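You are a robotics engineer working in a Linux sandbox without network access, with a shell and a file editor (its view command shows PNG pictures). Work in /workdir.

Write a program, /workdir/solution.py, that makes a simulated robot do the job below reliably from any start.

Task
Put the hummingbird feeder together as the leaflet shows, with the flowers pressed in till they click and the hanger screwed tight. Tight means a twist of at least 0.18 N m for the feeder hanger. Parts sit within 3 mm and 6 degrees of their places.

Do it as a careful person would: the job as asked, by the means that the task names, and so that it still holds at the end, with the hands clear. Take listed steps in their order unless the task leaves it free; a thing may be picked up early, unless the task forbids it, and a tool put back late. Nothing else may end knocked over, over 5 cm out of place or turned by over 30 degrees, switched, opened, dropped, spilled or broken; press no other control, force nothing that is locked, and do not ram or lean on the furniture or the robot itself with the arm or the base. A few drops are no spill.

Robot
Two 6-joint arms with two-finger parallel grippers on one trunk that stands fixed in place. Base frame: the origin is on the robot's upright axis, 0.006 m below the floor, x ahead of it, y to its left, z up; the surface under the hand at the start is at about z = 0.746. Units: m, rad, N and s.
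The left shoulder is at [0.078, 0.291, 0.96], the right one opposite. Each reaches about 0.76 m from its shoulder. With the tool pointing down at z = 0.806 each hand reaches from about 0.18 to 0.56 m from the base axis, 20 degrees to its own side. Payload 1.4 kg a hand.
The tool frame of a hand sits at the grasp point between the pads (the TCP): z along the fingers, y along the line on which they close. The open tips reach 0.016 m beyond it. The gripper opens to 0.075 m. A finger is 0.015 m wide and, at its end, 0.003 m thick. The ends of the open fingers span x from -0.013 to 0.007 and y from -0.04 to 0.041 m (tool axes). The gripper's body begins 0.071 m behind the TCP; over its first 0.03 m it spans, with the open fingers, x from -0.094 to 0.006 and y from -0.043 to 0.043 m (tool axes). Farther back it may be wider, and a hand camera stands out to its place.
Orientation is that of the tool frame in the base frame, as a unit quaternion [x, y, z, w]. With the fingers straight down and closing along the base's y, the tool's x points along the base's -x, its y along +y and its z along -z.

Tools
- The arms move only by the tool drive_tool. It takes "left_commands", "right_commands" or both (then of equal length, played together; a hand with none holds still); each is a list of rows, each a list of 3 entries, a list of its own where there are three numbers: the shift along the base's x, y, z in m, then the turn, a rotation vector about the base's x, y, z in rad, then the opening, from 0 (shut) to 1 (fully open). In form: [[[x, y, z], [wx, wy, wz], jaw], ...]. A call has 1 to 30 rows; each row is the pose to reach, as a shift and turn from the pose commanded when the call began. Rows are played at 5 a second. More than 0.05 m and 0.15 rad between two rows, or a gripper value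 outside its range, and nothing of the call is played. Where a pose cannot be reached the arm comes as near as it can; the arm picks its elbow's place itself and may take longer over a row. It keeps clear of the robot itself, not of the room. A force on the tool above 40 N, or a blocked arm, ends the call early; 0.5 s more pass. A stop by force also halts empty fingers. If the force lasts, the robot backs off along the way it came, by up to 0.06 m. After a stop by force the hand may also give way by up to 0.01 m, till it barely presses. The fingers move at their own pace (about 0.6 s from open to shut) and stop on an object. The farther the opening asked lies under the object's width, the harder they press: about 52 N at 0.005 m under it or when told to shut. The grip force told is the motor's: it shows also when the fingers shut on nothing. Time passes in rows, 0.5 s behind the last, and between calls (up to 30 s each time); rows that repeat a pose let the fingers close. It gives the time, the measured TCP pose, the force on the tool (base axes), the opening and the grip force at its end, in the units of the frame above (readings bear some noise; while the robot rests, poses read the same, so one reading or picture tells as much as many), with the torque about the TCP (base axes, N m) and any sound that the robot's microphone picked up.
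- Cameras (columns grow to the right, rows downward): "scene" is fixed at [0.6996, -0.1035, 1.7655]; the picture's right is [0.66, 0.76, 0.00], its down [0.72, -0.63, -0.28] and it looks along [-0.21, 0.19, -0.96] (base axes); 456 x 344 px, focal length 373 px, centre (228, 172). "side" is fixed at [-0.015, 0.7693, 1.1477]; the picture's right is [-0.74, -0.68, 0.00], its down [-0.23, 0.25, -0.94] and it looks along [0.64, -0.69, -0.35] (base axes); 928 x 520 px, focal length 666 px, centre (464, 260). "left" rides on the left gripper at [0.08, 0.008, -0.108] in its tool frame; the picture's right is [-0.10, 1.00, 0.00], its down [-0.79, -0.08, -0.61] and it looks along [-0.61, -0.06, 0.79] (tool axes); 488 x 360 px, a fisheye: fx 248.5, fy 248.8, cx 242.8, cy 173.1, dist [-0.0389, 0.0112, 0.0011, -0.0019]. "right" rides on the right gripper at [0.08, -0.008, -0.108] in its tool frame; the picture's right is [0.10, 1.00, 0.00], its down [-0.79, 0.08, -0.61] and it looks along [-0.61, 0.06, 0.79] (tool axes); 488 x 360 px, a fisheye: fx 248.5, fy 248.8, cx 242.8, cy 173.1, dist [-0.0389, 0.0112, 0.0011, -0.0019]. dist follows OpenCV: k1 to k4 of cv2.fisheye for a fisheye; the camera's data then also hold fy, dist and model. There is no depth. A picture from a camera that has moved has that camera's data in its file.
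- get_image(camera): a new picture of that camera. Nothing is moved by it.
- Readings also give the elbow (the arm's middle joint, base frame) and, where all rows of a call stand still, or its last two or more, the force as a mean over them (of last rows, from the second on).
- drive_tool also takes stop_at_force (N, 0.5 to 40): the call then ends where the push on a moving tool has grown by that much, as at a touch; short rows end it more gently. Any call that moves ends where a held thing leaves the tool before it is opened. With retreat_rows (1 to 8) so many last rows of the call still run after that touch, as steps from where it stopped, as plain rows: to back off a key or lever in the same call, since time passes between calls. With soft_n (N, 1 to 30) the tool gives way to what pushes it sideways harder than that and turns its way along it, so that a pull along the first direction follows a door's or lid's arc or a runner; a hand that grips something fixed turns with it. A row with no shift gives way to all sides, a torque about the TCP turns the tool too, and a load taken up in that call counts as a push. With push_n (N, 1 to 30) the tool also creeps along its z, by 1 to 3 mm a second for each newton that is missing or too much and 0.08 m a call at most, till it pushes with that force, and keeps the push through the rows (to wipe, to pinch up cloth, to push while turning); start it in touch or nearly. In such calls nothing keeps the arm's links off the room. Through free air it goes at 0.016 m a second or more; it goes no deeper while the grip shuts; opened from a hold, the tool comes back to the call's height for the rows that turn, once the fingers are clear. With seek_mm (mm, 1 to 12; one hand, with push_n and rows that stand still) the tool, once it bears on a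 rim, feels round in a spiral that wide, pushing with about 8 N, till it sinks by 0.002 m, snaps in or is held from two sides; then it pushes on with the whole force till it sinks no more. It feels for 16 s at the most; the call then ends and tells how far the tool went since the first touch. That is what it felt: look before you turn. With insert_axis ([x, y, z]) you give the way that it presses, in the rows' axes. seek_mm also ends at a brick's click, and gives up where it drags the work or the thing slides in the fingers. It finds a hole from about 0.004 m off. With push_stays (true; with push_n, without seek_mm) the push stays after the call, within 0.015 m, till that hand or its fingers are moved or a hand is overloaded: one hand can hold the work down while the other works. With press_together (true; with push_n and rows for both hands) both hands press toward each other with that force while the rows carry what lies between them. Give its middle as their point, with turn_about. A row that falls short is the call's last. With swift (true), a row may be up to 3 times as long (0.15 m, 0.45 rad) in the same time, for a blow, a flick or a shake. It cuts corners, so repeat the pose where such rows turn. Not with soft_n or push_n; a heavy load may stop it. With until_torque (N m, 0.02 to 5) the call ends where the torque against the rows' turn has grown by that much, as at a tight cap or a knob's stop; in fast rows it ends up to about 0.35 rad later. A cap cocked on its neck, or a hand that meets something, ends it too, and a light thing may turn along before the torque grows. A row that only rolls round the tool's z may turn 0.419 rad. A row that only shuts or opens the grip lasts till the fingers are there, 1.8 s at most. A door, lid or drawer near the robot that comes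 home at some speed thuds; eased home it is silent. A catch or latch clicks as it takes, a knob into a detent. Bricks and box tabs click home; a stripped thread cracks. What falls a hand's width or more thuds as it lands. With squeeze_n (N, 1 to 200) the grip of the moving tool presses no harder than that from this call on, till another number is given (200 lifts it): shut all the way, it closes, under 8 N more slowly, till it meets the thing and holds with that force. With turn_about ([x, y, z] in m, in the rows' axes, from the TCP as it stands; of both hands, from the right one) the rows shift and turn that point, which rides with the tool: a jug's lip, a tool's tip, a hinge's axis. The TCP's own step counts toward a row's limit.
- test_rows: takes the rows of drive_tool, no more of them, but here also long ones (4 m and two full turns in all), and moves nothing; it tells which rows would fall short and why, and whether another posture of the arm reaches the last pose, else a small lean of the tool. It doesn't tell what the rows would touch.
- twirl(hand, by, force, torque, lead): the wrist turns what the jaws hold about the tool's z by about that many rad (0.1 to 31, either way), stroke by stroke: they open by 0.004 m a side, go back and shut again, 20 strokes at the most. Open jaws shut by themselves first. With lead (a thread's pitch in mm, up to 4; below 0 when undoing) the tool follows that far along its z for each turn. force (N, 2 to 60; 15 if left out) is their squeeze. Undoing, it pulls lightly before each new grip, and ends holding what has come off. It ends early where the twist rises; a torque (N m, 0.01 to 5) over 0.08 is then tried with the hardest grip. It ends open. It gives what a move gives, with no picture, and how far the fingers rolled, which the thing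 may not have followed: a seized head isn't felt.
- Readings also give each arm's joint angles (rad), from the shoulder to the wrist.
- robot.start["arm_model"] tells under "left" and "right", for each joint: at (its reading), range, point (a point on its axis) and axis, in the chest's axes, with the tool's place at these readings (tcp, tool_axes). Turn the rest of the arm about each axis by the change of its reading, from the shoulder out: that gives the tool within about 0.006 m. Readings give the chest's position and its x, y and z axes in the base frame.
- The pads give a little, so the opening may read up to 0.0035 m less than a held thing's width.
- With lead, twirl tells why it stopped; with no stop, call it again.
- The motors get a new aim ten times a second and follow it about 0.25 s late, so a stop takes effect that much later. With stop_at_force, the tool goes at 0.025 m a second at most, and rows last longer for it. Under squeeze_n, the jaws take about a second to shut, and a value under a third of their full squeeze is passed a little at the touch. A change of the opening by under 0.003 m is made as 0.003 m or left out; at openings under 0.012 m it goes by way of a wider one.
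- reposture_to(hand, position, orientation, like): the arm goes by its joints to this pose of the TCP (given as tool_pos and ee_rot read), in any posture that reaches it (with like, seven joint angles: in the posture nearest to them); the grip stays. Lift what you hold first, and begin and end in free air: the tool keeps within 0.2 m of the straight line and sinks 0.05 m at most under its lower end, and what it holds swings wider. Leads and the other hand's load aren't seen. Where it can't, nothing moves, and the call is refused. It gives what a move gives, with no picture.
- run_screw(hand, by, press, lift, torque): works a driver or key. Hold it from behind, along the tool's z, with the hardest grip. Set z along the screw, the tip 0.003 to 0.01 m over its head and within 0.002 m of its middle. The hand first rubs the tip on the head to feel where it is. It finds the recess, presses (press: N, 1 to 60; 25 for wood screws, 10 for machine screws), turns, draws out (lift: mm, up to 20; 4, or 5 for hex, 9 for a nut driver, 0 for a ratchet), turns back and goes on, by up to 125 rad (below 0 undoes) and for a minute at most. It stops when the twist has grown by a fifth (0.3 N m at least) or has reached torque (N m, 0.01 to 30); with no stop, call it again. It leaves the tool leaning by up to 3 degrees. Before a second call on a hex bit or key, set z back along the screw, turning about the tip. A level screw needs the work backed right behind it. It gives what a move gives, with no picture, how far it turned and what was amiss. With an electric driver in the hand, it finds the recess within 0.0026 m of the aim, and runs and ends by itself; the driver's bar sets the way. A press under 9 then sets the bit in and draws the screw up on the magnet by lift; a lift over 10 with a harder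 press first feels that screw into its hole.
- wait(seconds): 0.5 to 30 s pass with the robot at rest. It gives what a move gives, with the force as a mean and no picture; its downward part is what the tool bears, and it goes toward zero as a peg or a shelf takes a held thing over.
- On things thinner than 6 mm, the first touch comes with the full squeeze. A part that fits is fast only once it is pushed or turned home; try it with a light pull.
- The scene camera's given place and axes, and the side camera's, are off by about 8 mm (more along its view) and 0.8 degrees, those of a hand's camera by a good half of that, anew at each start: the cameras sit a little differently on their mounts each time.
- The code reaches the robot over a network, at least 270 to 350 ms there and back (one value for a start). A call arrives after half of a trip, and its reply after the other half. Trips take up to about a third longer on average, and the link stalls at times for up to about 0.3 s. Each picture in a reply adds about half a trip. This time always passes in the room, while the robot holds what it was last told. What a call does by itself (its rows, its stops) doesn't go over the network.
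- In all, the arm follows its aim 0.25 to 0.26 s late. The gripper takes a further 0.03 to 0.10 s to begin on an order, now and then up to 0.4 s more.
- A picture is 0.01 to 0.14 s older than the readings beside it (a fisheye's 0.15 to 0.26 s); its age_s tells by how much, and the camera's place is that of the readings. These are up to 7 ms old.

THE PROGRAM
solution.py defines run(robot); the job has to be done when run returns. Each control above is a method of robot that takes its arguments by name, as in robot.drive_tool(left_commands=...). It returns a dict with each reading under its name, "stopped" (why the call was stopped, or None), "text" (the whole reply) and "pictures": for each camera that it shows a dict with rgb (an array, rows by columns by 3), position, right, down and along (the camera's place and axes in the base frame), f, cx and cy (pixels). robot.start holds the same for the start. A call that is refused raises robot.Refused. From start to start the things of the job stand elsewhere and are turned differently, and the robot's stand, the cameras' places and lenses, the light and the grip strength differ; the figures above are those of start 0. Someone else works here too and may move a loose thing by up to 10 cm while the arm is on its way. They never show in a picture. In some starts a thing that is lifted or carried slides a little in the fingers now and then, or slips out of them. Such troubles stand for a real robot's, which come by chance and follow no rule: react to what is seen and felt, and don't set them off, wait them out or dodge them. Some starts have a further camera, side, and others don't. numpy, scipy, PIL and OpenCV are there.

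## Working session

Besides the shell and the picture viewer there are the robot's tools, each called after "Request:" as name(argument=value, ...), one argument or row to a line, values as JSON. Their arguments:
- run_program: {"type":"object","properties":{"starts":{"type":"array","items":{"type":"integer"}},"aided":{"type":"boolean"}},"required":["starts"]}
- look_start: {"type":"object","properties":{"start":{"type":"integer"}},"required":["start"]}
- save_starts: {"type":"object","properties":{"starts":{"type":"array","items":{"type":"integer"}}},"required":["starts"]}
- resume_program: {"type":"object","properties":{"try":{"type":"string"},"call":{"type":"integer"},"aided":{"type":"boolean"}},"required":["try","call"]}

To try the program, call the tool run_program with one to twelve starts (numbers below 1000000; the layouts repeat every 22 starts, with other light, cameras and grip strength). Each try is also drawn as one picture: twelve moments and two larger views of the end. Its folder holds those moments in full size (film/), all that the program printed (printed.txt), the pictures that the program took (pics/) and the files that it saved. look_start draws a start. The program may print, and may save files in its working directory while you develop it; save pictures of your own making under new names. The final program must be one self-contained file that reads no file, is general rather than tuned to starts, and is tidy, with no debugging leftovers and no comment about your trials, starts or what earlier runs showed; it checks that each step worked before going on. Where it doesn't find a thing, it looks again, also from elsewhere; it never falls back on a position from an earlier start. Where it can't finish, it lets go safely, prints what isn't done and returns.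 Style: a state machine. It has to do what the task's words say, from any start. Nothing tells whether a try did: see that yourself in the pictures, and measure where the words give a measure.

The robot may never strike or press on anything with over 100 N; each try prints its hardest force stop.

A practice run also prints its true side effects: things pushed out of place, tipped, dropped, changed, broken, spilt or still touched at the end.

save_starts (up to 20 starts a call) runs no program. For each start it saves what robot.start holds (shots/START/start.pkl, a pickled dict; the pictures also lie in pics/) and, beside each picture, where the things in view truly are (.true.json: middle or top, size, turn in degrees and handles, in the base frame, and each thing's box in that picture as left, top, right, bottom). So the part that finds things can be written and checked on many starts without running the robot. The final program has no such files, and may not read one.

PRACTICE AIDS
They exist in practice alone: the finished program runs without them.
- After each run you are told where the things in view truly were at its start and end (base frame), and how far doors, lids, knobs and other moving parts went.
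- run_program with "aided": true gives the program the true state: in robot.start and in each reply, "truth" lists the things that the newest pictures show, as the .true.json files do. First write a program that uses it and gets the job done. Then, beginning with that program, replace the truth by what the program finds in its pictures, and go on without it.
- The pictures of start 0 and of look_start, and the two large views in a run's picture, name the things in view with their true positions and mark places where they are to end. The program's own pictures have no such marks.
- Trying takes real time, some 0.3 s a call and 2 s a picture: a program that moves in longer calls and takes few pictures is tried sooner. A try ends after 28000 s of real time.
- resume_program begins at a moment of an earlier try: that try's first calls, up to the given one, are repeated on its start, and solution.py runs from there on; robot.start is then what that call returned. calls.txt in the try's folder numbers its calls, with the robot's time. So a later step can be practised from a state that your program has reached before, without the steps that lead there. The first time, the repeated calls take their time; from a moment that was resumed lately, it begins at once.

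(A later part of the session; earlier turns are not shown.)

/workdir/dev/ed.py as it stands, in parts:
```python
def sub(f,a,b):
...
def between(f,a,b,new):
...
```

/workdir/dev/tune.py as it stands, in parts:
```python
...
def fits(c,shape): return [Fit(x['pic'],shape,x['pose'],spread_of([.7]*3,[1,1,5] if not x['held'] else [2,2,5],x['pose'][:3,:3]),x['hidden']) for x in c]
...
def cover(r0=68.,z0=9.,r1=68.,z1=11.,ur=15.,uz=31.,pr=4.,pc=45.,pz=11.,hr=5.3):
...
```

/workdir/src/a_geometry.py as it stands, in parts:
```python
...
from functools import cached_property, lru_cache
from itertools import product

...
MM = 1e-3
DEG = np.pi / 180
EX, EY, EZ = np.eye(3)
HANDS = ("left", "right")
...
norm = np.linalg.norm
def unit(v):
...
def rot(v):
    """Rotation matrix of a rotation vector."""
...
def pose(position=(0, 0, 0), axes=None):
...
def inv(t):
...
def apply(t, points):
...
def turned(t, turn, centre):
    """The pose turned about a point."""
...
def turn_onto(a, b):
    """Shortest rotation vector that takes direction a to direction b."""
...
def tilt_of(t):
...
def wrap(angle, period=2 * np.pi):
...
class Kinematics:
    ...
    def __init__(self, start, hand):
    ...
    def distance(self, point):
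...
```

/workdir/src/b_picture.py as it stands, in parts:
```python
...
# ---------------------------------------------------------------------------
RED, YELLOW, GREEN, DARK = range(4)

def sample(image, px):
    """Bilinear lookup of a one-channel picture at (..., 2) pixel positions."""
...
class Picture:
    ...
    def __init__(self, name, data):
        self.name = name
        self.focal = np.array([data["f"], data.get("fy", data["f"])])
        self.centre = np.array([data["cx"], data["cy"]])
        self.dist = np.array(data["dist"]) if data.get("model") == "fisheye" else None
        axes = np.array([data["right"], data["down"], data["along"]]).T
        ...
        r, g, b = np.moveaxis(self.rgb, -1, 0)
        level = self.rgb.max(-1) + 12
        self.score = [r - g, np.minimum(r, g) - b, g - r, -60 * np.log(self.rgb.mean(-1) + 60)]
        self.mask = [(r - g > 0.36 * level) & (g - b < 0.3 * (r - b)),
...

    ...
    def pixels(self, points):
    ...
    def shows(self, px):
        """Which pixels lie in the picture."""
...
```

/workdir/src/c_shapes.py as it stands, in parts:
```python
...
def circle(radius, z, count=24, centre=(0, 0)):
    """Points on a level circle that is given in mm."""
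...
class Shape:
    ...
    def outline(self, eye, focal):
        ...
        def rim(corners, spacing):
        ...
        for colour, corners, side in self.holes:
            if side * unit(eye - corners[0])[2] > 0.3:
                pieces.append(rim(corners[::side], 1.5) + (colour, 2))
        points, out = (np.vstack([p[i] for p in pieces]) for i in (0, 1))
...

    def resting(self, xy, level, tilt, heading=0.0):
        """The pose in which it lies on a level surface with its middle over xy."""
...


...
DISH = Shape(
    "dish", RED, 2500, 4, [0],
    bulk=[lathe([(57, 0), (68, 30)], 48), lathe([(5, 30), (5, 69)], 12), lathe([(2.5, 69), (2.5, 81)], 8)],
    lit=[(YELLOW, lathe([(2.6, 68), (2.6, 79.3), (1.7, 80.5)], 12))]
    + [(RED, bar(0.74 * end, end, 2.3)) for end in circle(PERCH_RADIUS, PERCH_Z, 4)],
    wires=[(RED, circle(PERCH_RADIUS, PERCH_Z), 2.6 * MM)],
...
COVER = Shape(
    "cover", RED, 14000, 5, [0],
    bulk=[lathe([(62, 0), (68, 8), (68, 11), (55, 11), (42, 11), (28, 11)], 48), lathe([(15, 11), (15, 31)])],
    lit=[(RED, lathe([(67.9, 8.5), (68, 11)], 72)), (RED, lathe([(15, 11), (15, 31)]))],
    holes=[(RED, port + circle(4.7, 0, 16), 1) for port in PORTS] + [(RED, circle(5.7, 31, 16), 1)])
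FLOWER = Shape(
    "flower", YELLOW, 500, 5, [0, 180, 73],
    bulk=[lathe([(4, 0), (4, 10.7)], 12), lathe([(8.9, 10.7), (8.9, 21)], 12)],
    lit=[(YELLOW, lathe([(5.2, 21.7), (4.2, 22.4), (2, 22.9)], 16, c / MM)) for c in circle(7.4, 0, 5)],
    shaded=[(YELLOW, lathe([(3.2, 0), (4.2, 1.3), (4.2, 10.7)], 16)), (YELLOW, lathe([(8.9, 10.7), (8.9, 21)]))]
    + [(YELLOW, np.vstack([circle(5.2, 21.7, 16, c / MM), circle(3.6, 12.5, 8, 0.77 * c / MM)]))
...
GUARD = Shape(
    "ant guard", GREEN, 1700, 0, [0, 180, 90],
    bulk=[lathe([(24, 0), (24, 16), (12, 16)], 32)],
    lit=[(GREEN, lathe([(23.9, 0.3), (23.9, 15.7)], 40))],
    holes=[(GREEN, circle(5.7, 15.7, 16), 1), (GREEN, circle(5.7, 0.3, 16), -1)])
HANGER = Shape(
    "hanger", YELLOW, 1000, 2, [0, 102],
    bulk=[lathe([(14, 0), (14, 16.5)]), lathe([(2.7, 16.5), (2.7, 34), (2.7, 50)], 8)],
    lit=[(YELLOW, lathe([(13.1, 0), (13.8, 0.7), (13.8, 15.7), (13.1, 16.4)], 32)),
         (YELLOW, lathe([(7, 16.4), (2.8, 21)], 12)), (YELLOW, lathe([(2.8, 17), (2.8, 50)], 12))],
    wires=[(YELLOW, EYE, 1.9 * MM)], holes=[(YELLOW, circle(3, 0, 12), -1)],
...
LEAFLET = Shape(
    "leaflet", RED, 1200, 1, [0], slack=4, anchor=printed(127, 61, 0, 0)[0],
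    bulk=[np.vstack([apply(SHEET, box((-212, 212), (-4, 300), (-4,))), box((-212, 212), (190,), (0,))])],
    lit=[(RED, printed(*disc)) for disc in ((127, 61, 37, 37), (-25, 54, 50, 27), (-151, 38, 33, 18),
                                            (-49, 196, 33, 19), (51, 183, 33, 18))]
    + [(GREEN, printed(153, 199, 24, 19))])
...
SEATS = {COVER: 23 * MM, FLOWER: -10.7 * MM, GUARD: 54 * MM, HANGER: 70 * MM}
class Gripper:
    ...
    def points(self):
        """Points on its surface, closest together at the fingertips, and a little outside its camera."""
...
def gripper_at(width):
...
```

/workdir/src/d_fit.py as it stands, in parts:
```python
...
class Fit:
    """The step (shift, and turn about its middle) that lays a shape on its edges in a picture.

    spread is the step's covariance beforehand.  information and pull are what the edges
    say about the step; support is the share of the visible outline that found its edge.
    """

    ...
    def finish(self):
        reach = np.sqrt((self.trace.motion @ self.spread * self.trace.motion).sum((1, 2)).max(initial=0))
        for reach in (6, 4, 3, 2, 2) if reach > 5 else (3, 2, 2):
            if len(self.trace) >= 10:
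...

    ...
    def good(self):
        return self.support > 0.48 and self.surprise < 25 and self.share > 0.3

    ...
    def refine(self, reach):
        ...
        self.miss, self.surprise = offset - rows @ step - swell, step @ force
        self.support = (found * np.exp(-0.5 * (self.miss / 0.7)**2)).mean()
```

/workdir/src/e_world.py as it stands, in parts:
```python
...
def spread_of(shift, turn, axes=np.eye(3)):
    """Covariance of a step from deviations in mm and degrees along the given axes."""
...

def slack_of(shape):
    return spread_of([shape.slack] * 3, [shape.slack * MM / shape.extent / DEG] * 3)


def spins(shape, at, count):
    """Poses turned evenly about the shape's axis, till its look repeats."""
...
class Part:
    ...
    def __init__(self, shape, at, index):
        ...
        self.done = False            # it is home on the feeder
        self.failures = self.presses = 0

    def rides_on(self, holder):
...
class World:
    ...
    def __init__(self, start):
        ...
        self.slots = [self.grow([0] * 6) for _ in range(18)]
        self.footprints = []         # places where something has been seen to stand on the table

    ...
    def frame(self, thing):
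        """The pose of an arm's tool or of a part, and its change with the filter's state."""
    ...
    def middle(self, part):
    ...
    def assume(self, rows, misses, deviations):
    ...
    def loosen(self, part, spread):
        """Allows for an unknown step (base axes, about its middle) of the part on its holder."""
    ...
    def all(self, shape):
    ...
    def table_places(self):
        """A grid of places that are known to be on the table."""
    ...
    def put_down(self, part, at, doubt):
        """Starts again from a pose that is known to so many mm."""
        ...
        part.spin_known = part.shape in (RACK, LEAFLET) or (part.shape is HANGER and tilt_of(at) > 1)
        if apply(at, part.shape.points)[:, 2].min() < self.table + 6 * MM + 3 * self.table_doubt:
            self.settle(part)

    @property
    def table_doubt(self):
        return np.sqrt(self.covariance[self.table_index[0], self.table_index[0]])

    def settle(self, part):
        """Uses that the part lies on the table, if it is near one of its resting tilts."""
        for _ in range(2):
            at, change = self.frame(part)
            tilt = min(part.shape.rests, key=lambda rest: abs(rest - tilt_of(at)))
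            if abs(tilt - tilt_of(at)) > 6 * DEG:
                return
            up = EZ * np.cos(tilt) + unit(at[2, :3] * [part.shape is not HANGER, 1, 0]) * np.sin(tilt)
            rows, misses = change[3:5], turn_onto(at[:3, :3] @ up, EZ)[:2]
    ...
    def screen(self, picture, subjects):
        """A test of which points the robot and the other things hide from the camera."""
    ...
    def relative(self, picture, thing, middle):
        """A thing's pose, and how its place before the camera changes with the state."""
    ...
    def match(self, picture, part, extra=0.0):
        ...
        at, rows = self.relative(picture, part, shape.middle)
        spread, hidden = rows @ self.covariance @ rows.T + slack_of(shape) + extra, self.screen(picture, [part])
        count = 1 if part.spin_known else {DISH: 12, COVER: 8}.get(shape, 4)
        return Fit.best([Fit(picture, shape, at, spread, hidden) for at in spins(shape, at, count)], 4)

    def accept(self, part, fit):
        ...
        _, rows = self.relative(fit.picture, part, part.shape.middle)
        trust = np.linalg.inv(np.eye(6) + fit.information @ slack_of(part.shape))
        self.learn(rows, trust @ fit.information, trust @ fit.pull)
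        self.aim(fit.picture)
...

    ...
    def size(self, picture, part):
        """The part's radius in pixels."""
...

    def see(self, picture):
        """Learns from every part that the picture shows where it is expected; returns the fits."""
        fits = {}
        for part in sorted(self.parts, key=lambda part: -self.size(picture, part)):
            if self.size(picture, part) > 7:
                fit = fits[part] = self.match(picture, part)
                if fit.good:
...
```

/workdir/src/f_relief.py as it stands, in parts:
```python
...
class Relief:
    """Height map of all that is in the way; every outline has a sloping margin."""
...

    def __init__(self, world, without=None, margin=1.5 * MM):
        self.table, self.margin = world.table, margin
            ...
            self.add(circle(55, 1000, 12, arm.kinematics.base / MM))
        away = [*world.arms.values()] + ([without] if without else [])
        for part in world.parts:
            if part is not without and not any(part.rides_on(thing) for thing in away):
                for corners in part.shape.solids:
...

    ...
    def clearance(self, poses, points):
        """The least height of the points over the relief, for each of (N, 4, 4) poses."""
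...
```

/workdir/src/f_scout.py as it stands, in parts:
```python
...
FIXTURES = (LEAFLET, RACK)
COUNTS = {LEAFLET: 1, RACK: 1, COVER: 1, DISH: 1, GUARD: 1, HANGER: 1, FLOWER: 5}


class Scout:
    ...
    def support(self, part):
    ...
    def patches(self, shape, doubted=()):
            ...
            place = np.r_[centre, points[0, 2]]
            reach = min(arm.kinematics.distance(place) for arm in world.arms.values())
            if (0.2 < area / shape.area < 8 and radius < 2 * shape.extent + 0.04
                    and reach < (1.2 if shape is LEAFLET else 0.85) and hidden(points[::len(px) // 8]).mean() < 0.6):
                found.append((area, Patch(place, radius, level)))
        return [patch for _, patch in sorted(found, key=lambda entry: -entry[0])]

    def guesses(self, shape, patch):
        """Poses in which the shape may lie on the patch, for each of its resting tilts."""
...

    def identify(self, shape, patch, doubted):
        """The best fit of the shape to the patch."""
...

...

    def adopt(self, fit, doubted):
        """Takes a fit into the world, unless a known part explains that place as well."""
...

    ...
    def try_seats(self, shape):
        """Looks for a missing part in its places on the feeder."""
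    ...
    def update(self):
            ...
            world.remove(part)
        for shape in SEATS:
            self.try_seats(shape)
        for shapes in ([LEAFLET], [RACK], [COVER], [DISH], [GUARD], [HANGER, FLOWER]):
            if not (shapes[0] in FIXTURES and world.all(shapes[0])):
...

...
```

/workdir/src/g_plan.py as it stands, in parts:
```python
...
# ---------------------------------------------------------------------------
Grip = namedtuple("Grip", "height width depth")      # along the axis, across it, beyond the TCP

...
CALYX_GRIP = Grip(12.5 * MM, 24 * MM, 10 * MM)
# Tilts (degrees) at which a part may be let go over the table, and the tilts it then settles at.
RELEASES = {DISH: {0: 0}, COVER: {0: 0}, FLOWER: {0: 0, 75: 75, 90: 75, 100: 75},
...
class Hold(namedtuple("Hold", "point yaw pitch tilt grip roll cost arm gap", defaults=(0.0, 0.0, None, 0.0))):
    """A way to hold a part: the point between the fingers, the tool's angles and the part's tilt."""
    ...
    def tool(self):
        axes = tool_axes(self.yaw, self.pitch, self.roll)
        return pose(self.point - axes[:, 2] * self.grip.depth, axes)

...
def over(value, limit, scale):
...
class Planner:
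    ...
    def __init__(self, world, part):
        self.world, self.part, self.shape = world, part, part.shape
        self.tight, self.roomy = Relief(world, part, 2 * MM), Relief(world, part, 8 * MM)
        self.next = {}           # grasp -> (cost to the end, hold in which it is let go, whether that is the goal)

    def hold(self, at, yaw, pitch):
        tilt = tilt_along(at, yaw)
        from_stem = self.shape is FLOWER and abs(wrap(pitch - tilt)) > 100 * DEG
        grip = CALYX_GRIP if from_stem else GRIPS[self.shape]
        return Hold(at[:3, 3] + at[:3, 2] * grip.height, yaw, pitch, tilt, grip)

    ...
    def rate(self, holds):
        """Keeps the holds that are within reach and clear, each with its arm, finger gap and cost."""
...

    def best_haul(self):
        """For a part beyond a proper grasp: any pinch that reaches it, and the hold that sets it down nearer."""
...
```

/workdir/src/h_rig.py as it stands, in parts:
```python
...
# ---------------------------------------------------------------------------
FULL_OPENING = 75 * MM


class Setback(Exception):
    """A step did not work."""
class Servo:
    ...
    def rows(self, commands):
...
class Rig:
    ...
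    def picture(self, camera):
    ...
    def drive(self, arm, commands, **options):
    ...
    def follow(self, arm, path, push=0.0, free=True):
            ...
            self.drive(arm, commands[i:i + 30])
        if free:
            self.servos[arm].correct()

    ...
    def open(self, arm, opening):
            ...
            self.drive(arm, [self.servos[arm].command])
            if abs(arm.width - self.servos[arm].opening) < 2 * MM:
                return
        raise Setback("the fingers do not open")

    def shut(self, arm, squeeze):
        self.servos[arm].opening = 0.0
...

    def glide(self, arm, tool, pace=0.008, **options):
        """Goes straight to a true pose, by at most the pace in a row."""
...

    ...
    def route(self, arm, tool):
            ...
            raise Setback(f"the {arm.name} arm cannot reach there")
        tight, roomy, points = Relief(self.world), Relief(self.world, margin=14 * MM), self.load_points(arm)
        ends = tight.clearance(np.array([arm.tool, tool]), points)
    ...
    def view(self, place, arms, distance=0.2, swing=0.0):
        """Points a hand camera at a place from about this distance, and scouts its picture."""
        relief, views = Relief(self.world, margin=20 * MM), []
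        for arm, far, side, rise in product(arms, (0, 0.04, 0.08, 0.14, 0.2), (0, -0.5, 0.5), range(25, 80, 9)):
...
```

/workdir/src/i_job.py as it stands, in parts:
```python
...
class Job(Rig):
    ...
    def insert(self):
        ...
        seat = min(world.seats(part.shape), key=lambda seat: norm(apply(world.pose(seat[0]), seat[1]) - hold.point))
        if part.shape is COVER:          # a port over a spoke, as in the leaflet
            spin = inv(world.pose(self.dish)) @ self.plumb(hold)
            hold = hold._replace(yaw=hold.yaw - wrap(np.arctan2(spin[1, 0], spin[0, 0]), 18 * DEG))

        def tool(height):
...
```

View /workdir/dev/a.png

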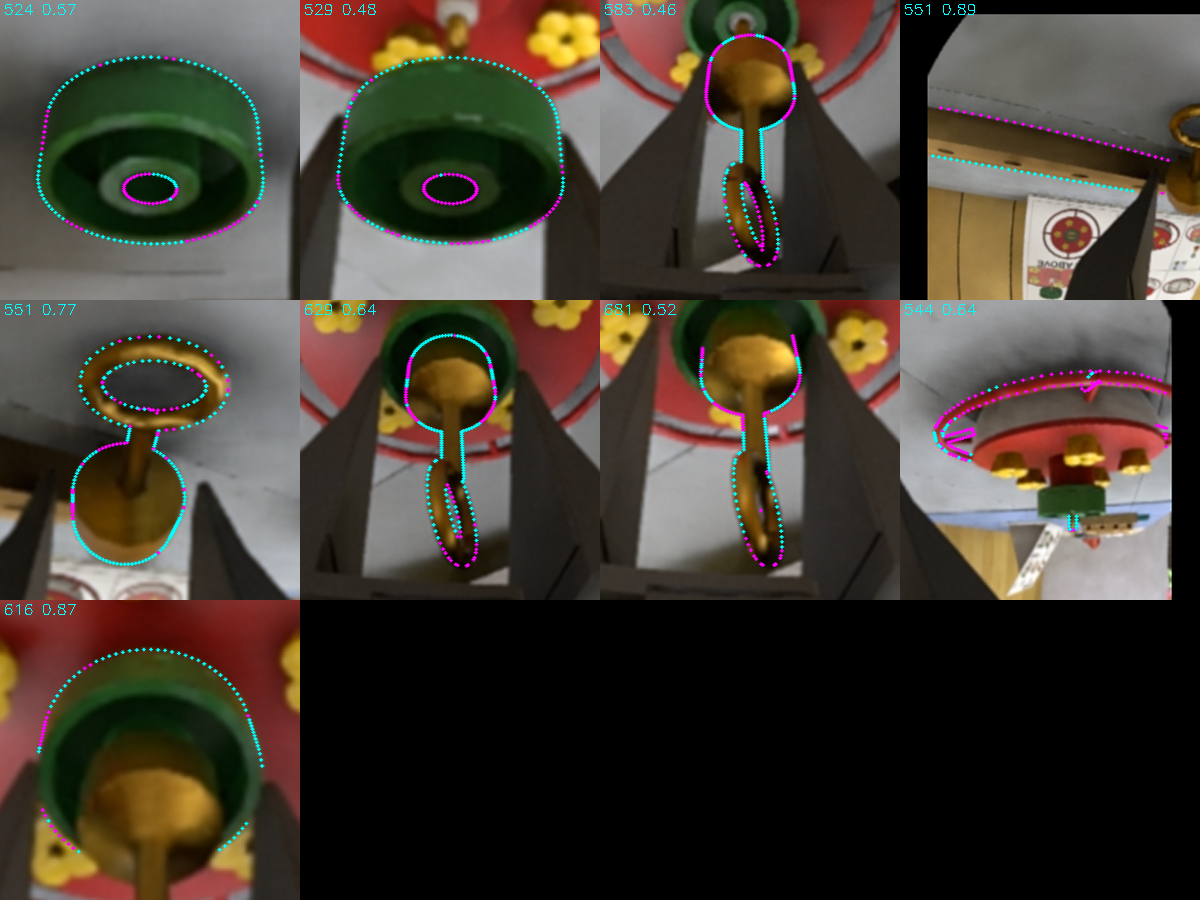

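```bash
cd /workdir/dev && cp -r ../src src_run12 && cat > e1.py <<'E'
from ed import *
sub('b_picture.py','RED, YELLOW, GREEN, DARK = range(4)','RED, YELLOW, GREEN, DARK, BRIGHT = range(5)')
sub('b_picture.py','''        level = self.rgb.max(-1) + 12
        self.score = [r - g, np.minimum(r, g) - b, g - r, -60 * np.log(self.rgb.mean(-1) + 60)]''','''        level, light = self.rgb.max(-1) + 12, 60 * np.log(self.rgb.mean(-1) + 60)
        self.score = [r - g, np.minimum(r, g) - b, g - r, -light, light]''')
sub('c_shapes.py','''    holes=[(GREEN, circle(5.7, 15.7, 16), 1), (GREEN, circle(5.7, 0.3, 16), -1)])''','''    holes=[(BRIGHT, circle(21, 16, 40), 1), (DARK, circle(10, 16), 1), (BRIGHT, circle(5.7, 16), 1),
           (BRIGHT, circle(5.7, 0), -1)])''')
sub('c_shapes.py','''            if side * unit(eye - corners[0])[2] > 0.3:
                pieces.append(rim(corners[::side], 1.5) + (colour, 2))''','''            if side * unit(eye - corners[0])[2] > 0.3 and (colour < DARK or pixel < 1.1 * MM):
                pieces.append(rim(corners[::side], 1.5 if colour < DARK else 3) + (colour, 2))''')
sub('d_fit.py','''    spread is the step's covariance beforehand.  information and pull are what the edges
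    say about the step; support is the share of the visible outline that found its edge.
''','''    spread is the step's covariance beforehand.  A new fit has only been searched for coarsely,
    which gives its promise.  Once it is finished, information and pull are what the edges say
    about the step, and support is the share of the visible outline that found its edge.
''')
sub('d_fit.py','for reach in (6, 4, 3, 2, 2) if reach > 5 else (3, 2, 2):','for reach in (9, 6) * int(reach > 14) + (6, 4) * int(reach > 5) + (3, 2, 2):')
sub('d_fit.py','self.surprise < 25 and self.share > 0.3','self.surprise < 25 and (self.share > 0.3 or len(self.trace) > 45)')
sub('d_fit.py','''        self.support = (found * np.exp(-0.5 * (self.miss / 0.7)**2)).mean()''','''        tolerance = np.hypot(0.65, 0.3 * MM * norm(rows[:, :3], axis=1))
        self.support = (found * np.exp(-0.5 * (self.miss / tolerance)**2)).mean()''')
sub('e_world.py','''def slack_of(shape):
    return spread_of([shape.slack] * 3, [shape.slack * MM / shape.extent / DEG] * 3)
''','''def slack_of(shape, sight):
    """How far a fit may be off; most along the line of sight, where only the shape's size tells."""
    depth = 0.6 * norm(sight) / shape.extent * min(1, 0.03 / shape.extent)
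    return spread_of(shape.slack + EZ * depth, [shape.slack * MM / shape.extent / DEG] * 3, rot(turn_onto(EZ, sight)))
''')
sub('e_world.py','''        spread, hidden = rows @ self.covariance @ rows.T + slack_of(shape) + extra, self.screen(picture, [part])
''','''        spread = rows @ self.covariance @ rows.T + 0.3 * slack_of(shape, (at - picture.pose)[:3, 3]) + extra
        hidden = self.screen(picture, [part])
''')
sub('e_world.py','''        trust = np.linalg.inv(np.eye(6) + fit.information @ slack_of(part.shape))
''','''        slack = slack_of(part.shape, (fit.pose - fit.picture.pose)[:3, 3])
        trust = np.linalg.inv(np.eye(6) + fit.information @ slack)
''')
E
python3 e1.py && python3 snap.py 012_start1 524:a 529:a 583:ah 21:a 455:a 92:a 616:a
```

```text
(no output)
```

View /workdir/dev/a.png

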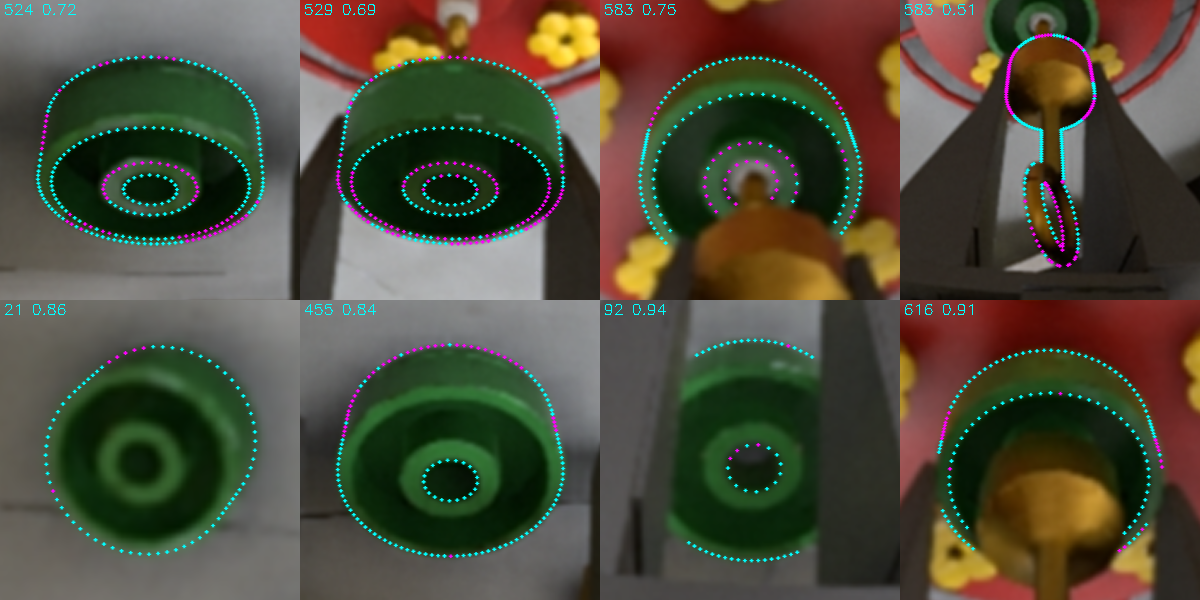

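```bash
cd /workdir/dev && cat > e2.py <<'E'
from ed import *
sub('c_shapes.py','(DARK, circle(10, 16), 1)','(DARK, circle(9.7, 16), 1)')
sub('c_shapes.py','pixel < 1.1 * MM','pixel < 1.2 * MM')
# ---- world
sub('e_world.py','''        self.failures = self.presses = 0
''','''        self.clicked = False
        self.failures = self.presses = 0
''')
sub('e_world.py','''        if apply(at, part.shape.points)[:, 2].min() < self.table + 6 * MM + 3 * self.table_doubt:
            self.settle(part)

    @property
    def table_doubt(self):
        return np.sqrt(self.covariance[self.table_index[0], self.table_index[0]])

    def settle(self, part):
        """Uses that the part lies on the table, if it is near one of its resting tilts."""
        for _ in range(2):
            at, change = self.frame(part)
            tilt = min(part.shape.rests, key=lambda rest: abs(rest - tilt_of(at)))
            if abs(tilt - tilt_of(at)) > 6 * DEG:
                return
''','''        if self.rests(part):
            self.settle(part)
        else:
            self.assume(self.frame(part)[1][2], 0.0, [6 * MM])

    def rests(self, part):
        """Whether the part lies on the table alone, and leans on nothing else."""
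        at, shape = self.pose(part), part.shape
        doubt = np.sqrt(self.covariance[self.table_index[0], self.table_index[0]])
        return (apply(at, shape.points)[:, 2].min() < self.table + 5 * MM + 2 * doubt
                and abs(shape.rest_near(at) - tilt_of(at)) < (4 if shape is COVER else 6) * DEG)

    def settle(self, part):
        """Uses that the part rests on the table."""
        for _ in range(2):
            at, change = self.frame(part)
            tilt = part.shape.rest_near(at)
''')
sub('c_shapes.py','''    def resting(self, xy,''','''    def rest_near(self, at):
        return min(self.rests, key=lambda rest: abs(rest - tilt_of(at)))

    def resting(self, xy,''')
sub('e_world.py','''    def see(self, picture):
''','''    def follow_flowers(self, picture, cover):
        """Turns the cover to where the picture shows the flowers that hide its ports."""
        angles, at = np.arange(180) * 2 * DEG, self.pose(cover)
        heads = np.zeros(len(angles), bool)
        for flower in (part for part in self.parts if part.holder is cover and part.presses):
            heads |= np.abs(wrap(angles - np.arctan2(flower.local[1, 3], flower.local[0, 3]))) < 14 * DEG
        if not heads.any() or unit((picture.pose - at)[:3, 3])[2] < 0.5:
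            return
        ring = apply(at, circle(45, 19, len(angles)))
        px = picture.pixels(ring)
        seen = picture.shows(px) & ~self.screen(picture, self.all(FLOWER))(ring)
        yellow = seen * (2 * sample(picture.mask[YELLOW], px) - 1)
        worth = np.array([yellow @ np.roll(heads, i) for i in range(len(angles))]) - 2 * np.abs(wrap(angles))
        if worth.max() > max(worth[0], 0) + 7:
            cover.local = cover.local @ pose(axes=rot(EZ * angles[worth.argmax()]))
            self.loosen(cover, spread_of([0] * 3, [0, 0, 3]))
            for flower in (part for part in self.parts if part.holder is cover):
                flower.spin_known = False

    def see(self, picture):
''')
sub('e_world.py','''            if self.size(picture, part) > 7:
''','''            if part.shape is COVER:
                self.follow_flowers(picture, part)
            if self.size(picture, part) > 7:
''')
# ---- relief
sub('f_relief.py','def __init__(self, world, without=None, margin=1.5 * MM):','def __init__(self, world, margin, *without):')
sub('f_relief.py','''        away = [*world.arms.values()] + ([without] if without else [])
        for part in world.parts:
            if part is not without and not any(part.rides_on(thing) for thing in away):''','''        for part in world.parts:
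            if part not in without and not any(map(part.rides_on, [*without, *world.arms.values()])):''')
# ---- scout
sub('f_scout.py','''FLOWER: 5}
''','''FLOWER: 5}
LEANS = {COVER: (10, 22, 36, 50), GUARD: range(15, 180, 21), HANGER: range(10, 150, 16), FLOWER: range(20, 170, 24)}
''')
between('f_scout.py','    def identify(self','    def adopt(self','''    def leanings(self, shape, patch, doubted):
        """Poses in which the shape would lean on other things, on the line of sight to the patch."""
        relief, sight = Relief(self.world, 0, *doubted), self.picture.pose[:3, 3] - patch.place
        places = patch.place + np.arange(-0.03, 0.07, 0.002)[:, None] * sight / sight[2]
        if relief.room(places[places[:, 2] < patch.place[2] + 0.03, :2]).min() > shape.extent:
            return
        for tilt in np.multiply(LEANS[shape], DEG):
            count = int((22 if shape is HANGER else 14) * np.sin(tilt)) + 4
            for heading in np.arange(count) * 2 * np.pi / count:
                axes = rot(EZ * heading) @ rot(EX * tilt)
                poses = np.array([pose(place - axes @ shape.middle, axes) for place in places])
                yield from spins(shape, poses[(relief.clearance(poses, shape.points[::3]) > -2 * MM).argmax()], 2)

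    def identify(self, shape, patch, doubted):
        """The best fit of the shape to the patch."""
        world, picture = self.world, self.picture
        rows = world.relative(picture, None, patch.place)[1]
        rows[2, world.table_index] += 1
        doubt = 5 + 0.4 * min(abs(patch.radius - shape.extent), patch.radius) / MM
        spread = rows @ world.covariance @ rows.T + spread_of([doubt, doubt, 1], [0.5, 0.5, 3 + 0.2 / shape.extent])
        hidden = world.screen(picture, doubted)

        def best(poses, count, extra=0.0):
            spin = [0, 0, 10 * (shape is FLOWER)]
            return Fit.best([Fit(picture, shape, at, spread + extra + spread_of([0] * 3, spin, at[:3, :3]), hidden)
                             for at in poses], count)

        fit = max((best(poses, 3) for poses in self.guesses(shape, patch)), key=lambda fit: fit.support)
        if shape in world.fallen and picture.name in HANDS and fit.support < 0.75:
            poses = list(self.leanings(shape, patch, doubted))
            if poses:
                wide = spread_of([3, 3, 5], [7, 7, 7])
                leaning = best(spins(shape, best(poses, 8, wide).pose, 8), 4, wide)
                fit = leaning if leaning.support > max(fit.support + 0.06, 0.62) else fit
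        return self.right_way_up(fit) if shape is GUARD else fit

    def right_way_up(self, fit):
        """The ant guard's fit with its hollow face towards the camera, unless that face is not seen."""
        turned_over = turned(fit.pose, fit.pose[:3, 0] * np.pi, apply(fit.pose, GUARD.middle))
        sight = self.picture.pose[:3, 3] - fit.pose[:3, 3]
        flat, hollow = (Fit(self.picture, GUARD, at, fit.spread, fit.hidden).finish()
                        for at in sorted((fit.pose, turned_over), key=lambda at: at[:3, 2] @ sight))
        return hollow if hollow.support > 0.7 * flat.support else flat

''')
sub('f_scout.py','''        for shape in SEATS:
            self.try_seats(shape)
''','''        for guard in (part for part in world.all(GUARD) if part.holder is None and self.support(part)):
            at = self.right_way_up(self.fits[guard]).pose
            if at[:3, 2] @ world.pose(guard)[:3, 2] < 0 and BRIGHT in self.fits[guard].trace.colours:
                world.put_down(guard, at, 2)
        for shape in SEATS:
            self.try_seats(shape)
''')
sub('e_world.py','''        self.footprints = [] ''','''        self.fallen = set()          # kinds of part that may have come to lie in any way
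        self.footprints = [] ''')
sub('f_scout.py','''            reach = min(arm.kinematics.distance(place) for arm in world.arms.values())
            if (0.2 < area / shape.area < 8 and radius < 2 * shape.extent + 0.04
                    and reach < (1.2 if shape is LEAFLET else 0.85) and hidden(points[::len(px) // 8]).mean() < 0.6):''','''            if (0.2 < area / shape.area < 8 and radius < 2 * shape.extent + 0.04
                    and world.reach(place) < (1.2 if shape is LEAFLET else 0.85)
                    and hidden(points[::len(px) // 8]).mean() < 0.6):''')
# ---- planner
between('g_plan.py','Grip = namedtuple','# Tilts (degrees)','''# Where a part is held: how high on its axis, how wide it is there, and that point's tool x and z.
Grip = namedtuple("Grip", "height width ahead depth")


def grips_in_mm(table):
    return {shape: Grip(*np.multiply(grip, MM)) for shape, grip in table.items()}


GRIPS = grips_in_mm({DISH: (66, 10, 0, 9), COVER: (24, 31, 0, 7), FLOWER: (21.5, 24, 0, 9.5),
                     GUARD: (12, 48, 0, 10), HANGER: (11.5, 28, 0, 8)})
FOOT_GRIPS = grips_in_mm({FLOWER: (12.3, 24, -4, 6.5), GUARD: (4, 48, -2, 7)})        # from the underside
''')
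sub('g_plan.py','''        return pose(self.point - axes[:, 2] * self.grip.depth, axes)''','''        return pose(self.point - axes @ [self.grip.ahead, 0, self.grip.depth], axes)''')
sub('g_plan.py','Relief(world, part, 2 * MM), Relief(world, part, 8 * MM)','Relief(world, 2.5 * MM, part), Relief(world, 8 * MM, part)')
sub('g_plan.py','''        from_stem = self.shape is FLOWER and abs(wrap(pitch - tilt)) > 100 * DEG
        grip = CALYX_GRIP if from_stem else GRIPS[self.shape]
''','''        from_foot = self.shape in FOOT_GRIPS and abs(wrap(pitch - tilt)) > 100 * DEG
        grip = (FOOT_GRIPS if from_foot else GRIPS)[self.shape]
''')
between('g_plan.py','    def best_haul(self',None,'''    def pinches(self):
        """All the ways to get the part between the fingers, proper or not, the cheapest first."""
        world, at, grip = self.world, self.world.pose(self.part), GRIPS[self.shape]
        grip = grip._replace(height={FLOWER: 15 * MM, GUARD: 8 * MM, HANGER: 9 * MM}.get(self.shape, grip.height))
        centre = apply(at, EZ * grip.height)
        bearing = min(world.arms.values(), key=lambda arm: arm.kinematics.distance(centre)).kinematics.bearing(centre)
        rolls = {FLOWER: (0, 20, 28, 36, 44), GUARD: (0, 8, 15)}.get(self.shape, (0,))
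        angles = {*product(range(-180, 180, 15), range(-40, 60, 10), [0]),
                  *product((0, -8, 8, -20, 20), [20, 35, 45, *range(50, 70, 2)], {*rolls, *np.negative(rolls)})}
        holds = self.rate([
            Hold(centre + EZ * rise * MM, bearing + swing * DEG, pitch * DEG, 0,
                 grip._replace(depth=grip.depth + short * MM), roll * DEG, rise / 4 + short / 2 + (roll / 40)**2)
            for (swing, pitch, roll), rise, short in product(angles, (0, 2, 4), (0, 3))])
        for hold in sorted(holds, key=lambda hold: hold.cost):
            fingers = apply(inv(at) @ hold.tool, gripper_at(hold.opening - 4 * MM).points)
            if all(hull.distance(fingers).min() > 0 for hull in self.shape.screens):
                yield hold

    def best_drop(self, pick, height, within):
        """The hold that sets a part down on a free place as it was picked, held so high over the table."""
        kinematics, places = pick.arm.kinematics, self.world.table_places()[::3]
        reach, way = kinematics.distance(places), norm(places - self.world.middle(self.part)[:2], axis=1)
        room = np.minimum(self.tight.room(places) - self.shape.extent * (2 if self.shape is HANGER else 1), 0.07)
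        cost = over(reach, 0.4, 0.1) + over(0.3, reach, 0.05) - room / 0.02 + way / 0.2
        drops = self.rate([
            pick._replace(point=np.r_[places[i], self.world.table + height], cost=cost[i],
                          yaw=kinematics.bearing(places[i]) + swing * DEG)
            for i in np.flatnonzero((room > 0.01) & (reach < within)) for swing in (0, -40, 40)])
        return min((drop for drop in drops if drop.arm is pick.arm), key=lambda hold: hold.cost, default=None)

    def best_haul(self):
        """For a part beyond a proper grasp: a pinch with which it can be brought to a better place."""
        at = self.world.pose(self.part)
        foot = apply(at, self.shape.points)[:, 2].min()
        for pick in islice(self.pinches(), 10):
            if self.best_drop(pick, pick.point[2] - foot, max(self.world.reach(pick.point) - 0.05, 0.45)):
                return pick
        return None


''')
sub('a_geometry.py','from itertools import product','from itertools import islice, product')
# ---- rig
sub('h_rig.py','Relief(self.world), Relief(self.world, margin=14 * MM)','Relief(self.world, 1.5 * MM), Relief(self.world, 14 * MM)')
sub('h_rig.py','Relief(self.world, margin=20 * MM)','Relief(self.world, 20 * MM)')
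sub('h_rig.py','''        if free:
''','''        if free and norm(arm.force) < 4:
''')
sub('h_rig.py','''            if abs(arm.width - self.servos[arm].opening) < 2 * MM:
                return
        raise Setback("the fingers do not open")
''','''            if abs(arm.width - self.servos[arm].opening) < 2 * MM:
                break
''')
between('h_rig.py','    def shut(self','    def glide(self','''    def shut(self, arm):
        """Shuts the fingers gently, and then firmly."""
        self.servos[arm].opening = 0.0
        for _ in range(3):
            reply = self.drive(arm, [self.servos[arm].command] * 3, squeeze_n=GENTLE_SQUEEZE)
            if reply[arm.name + "_grasp_force"] > 0.6 * GENTLE_SQUEEZE:
                break
        self.drive(arm, [self.servos[arm].command] * 2, squeeze_n=FULL_SQUEEZE)

''')
sub('h_rig.py','''FULL_OPENING = 75 * MM
''','''FULL_OPENING = 75 * MM
GENTLE_SQUEEZE, FULL_SQUEEZE = 22, 200
''')
E
python3 e2.py
```

```text
(no output)
```

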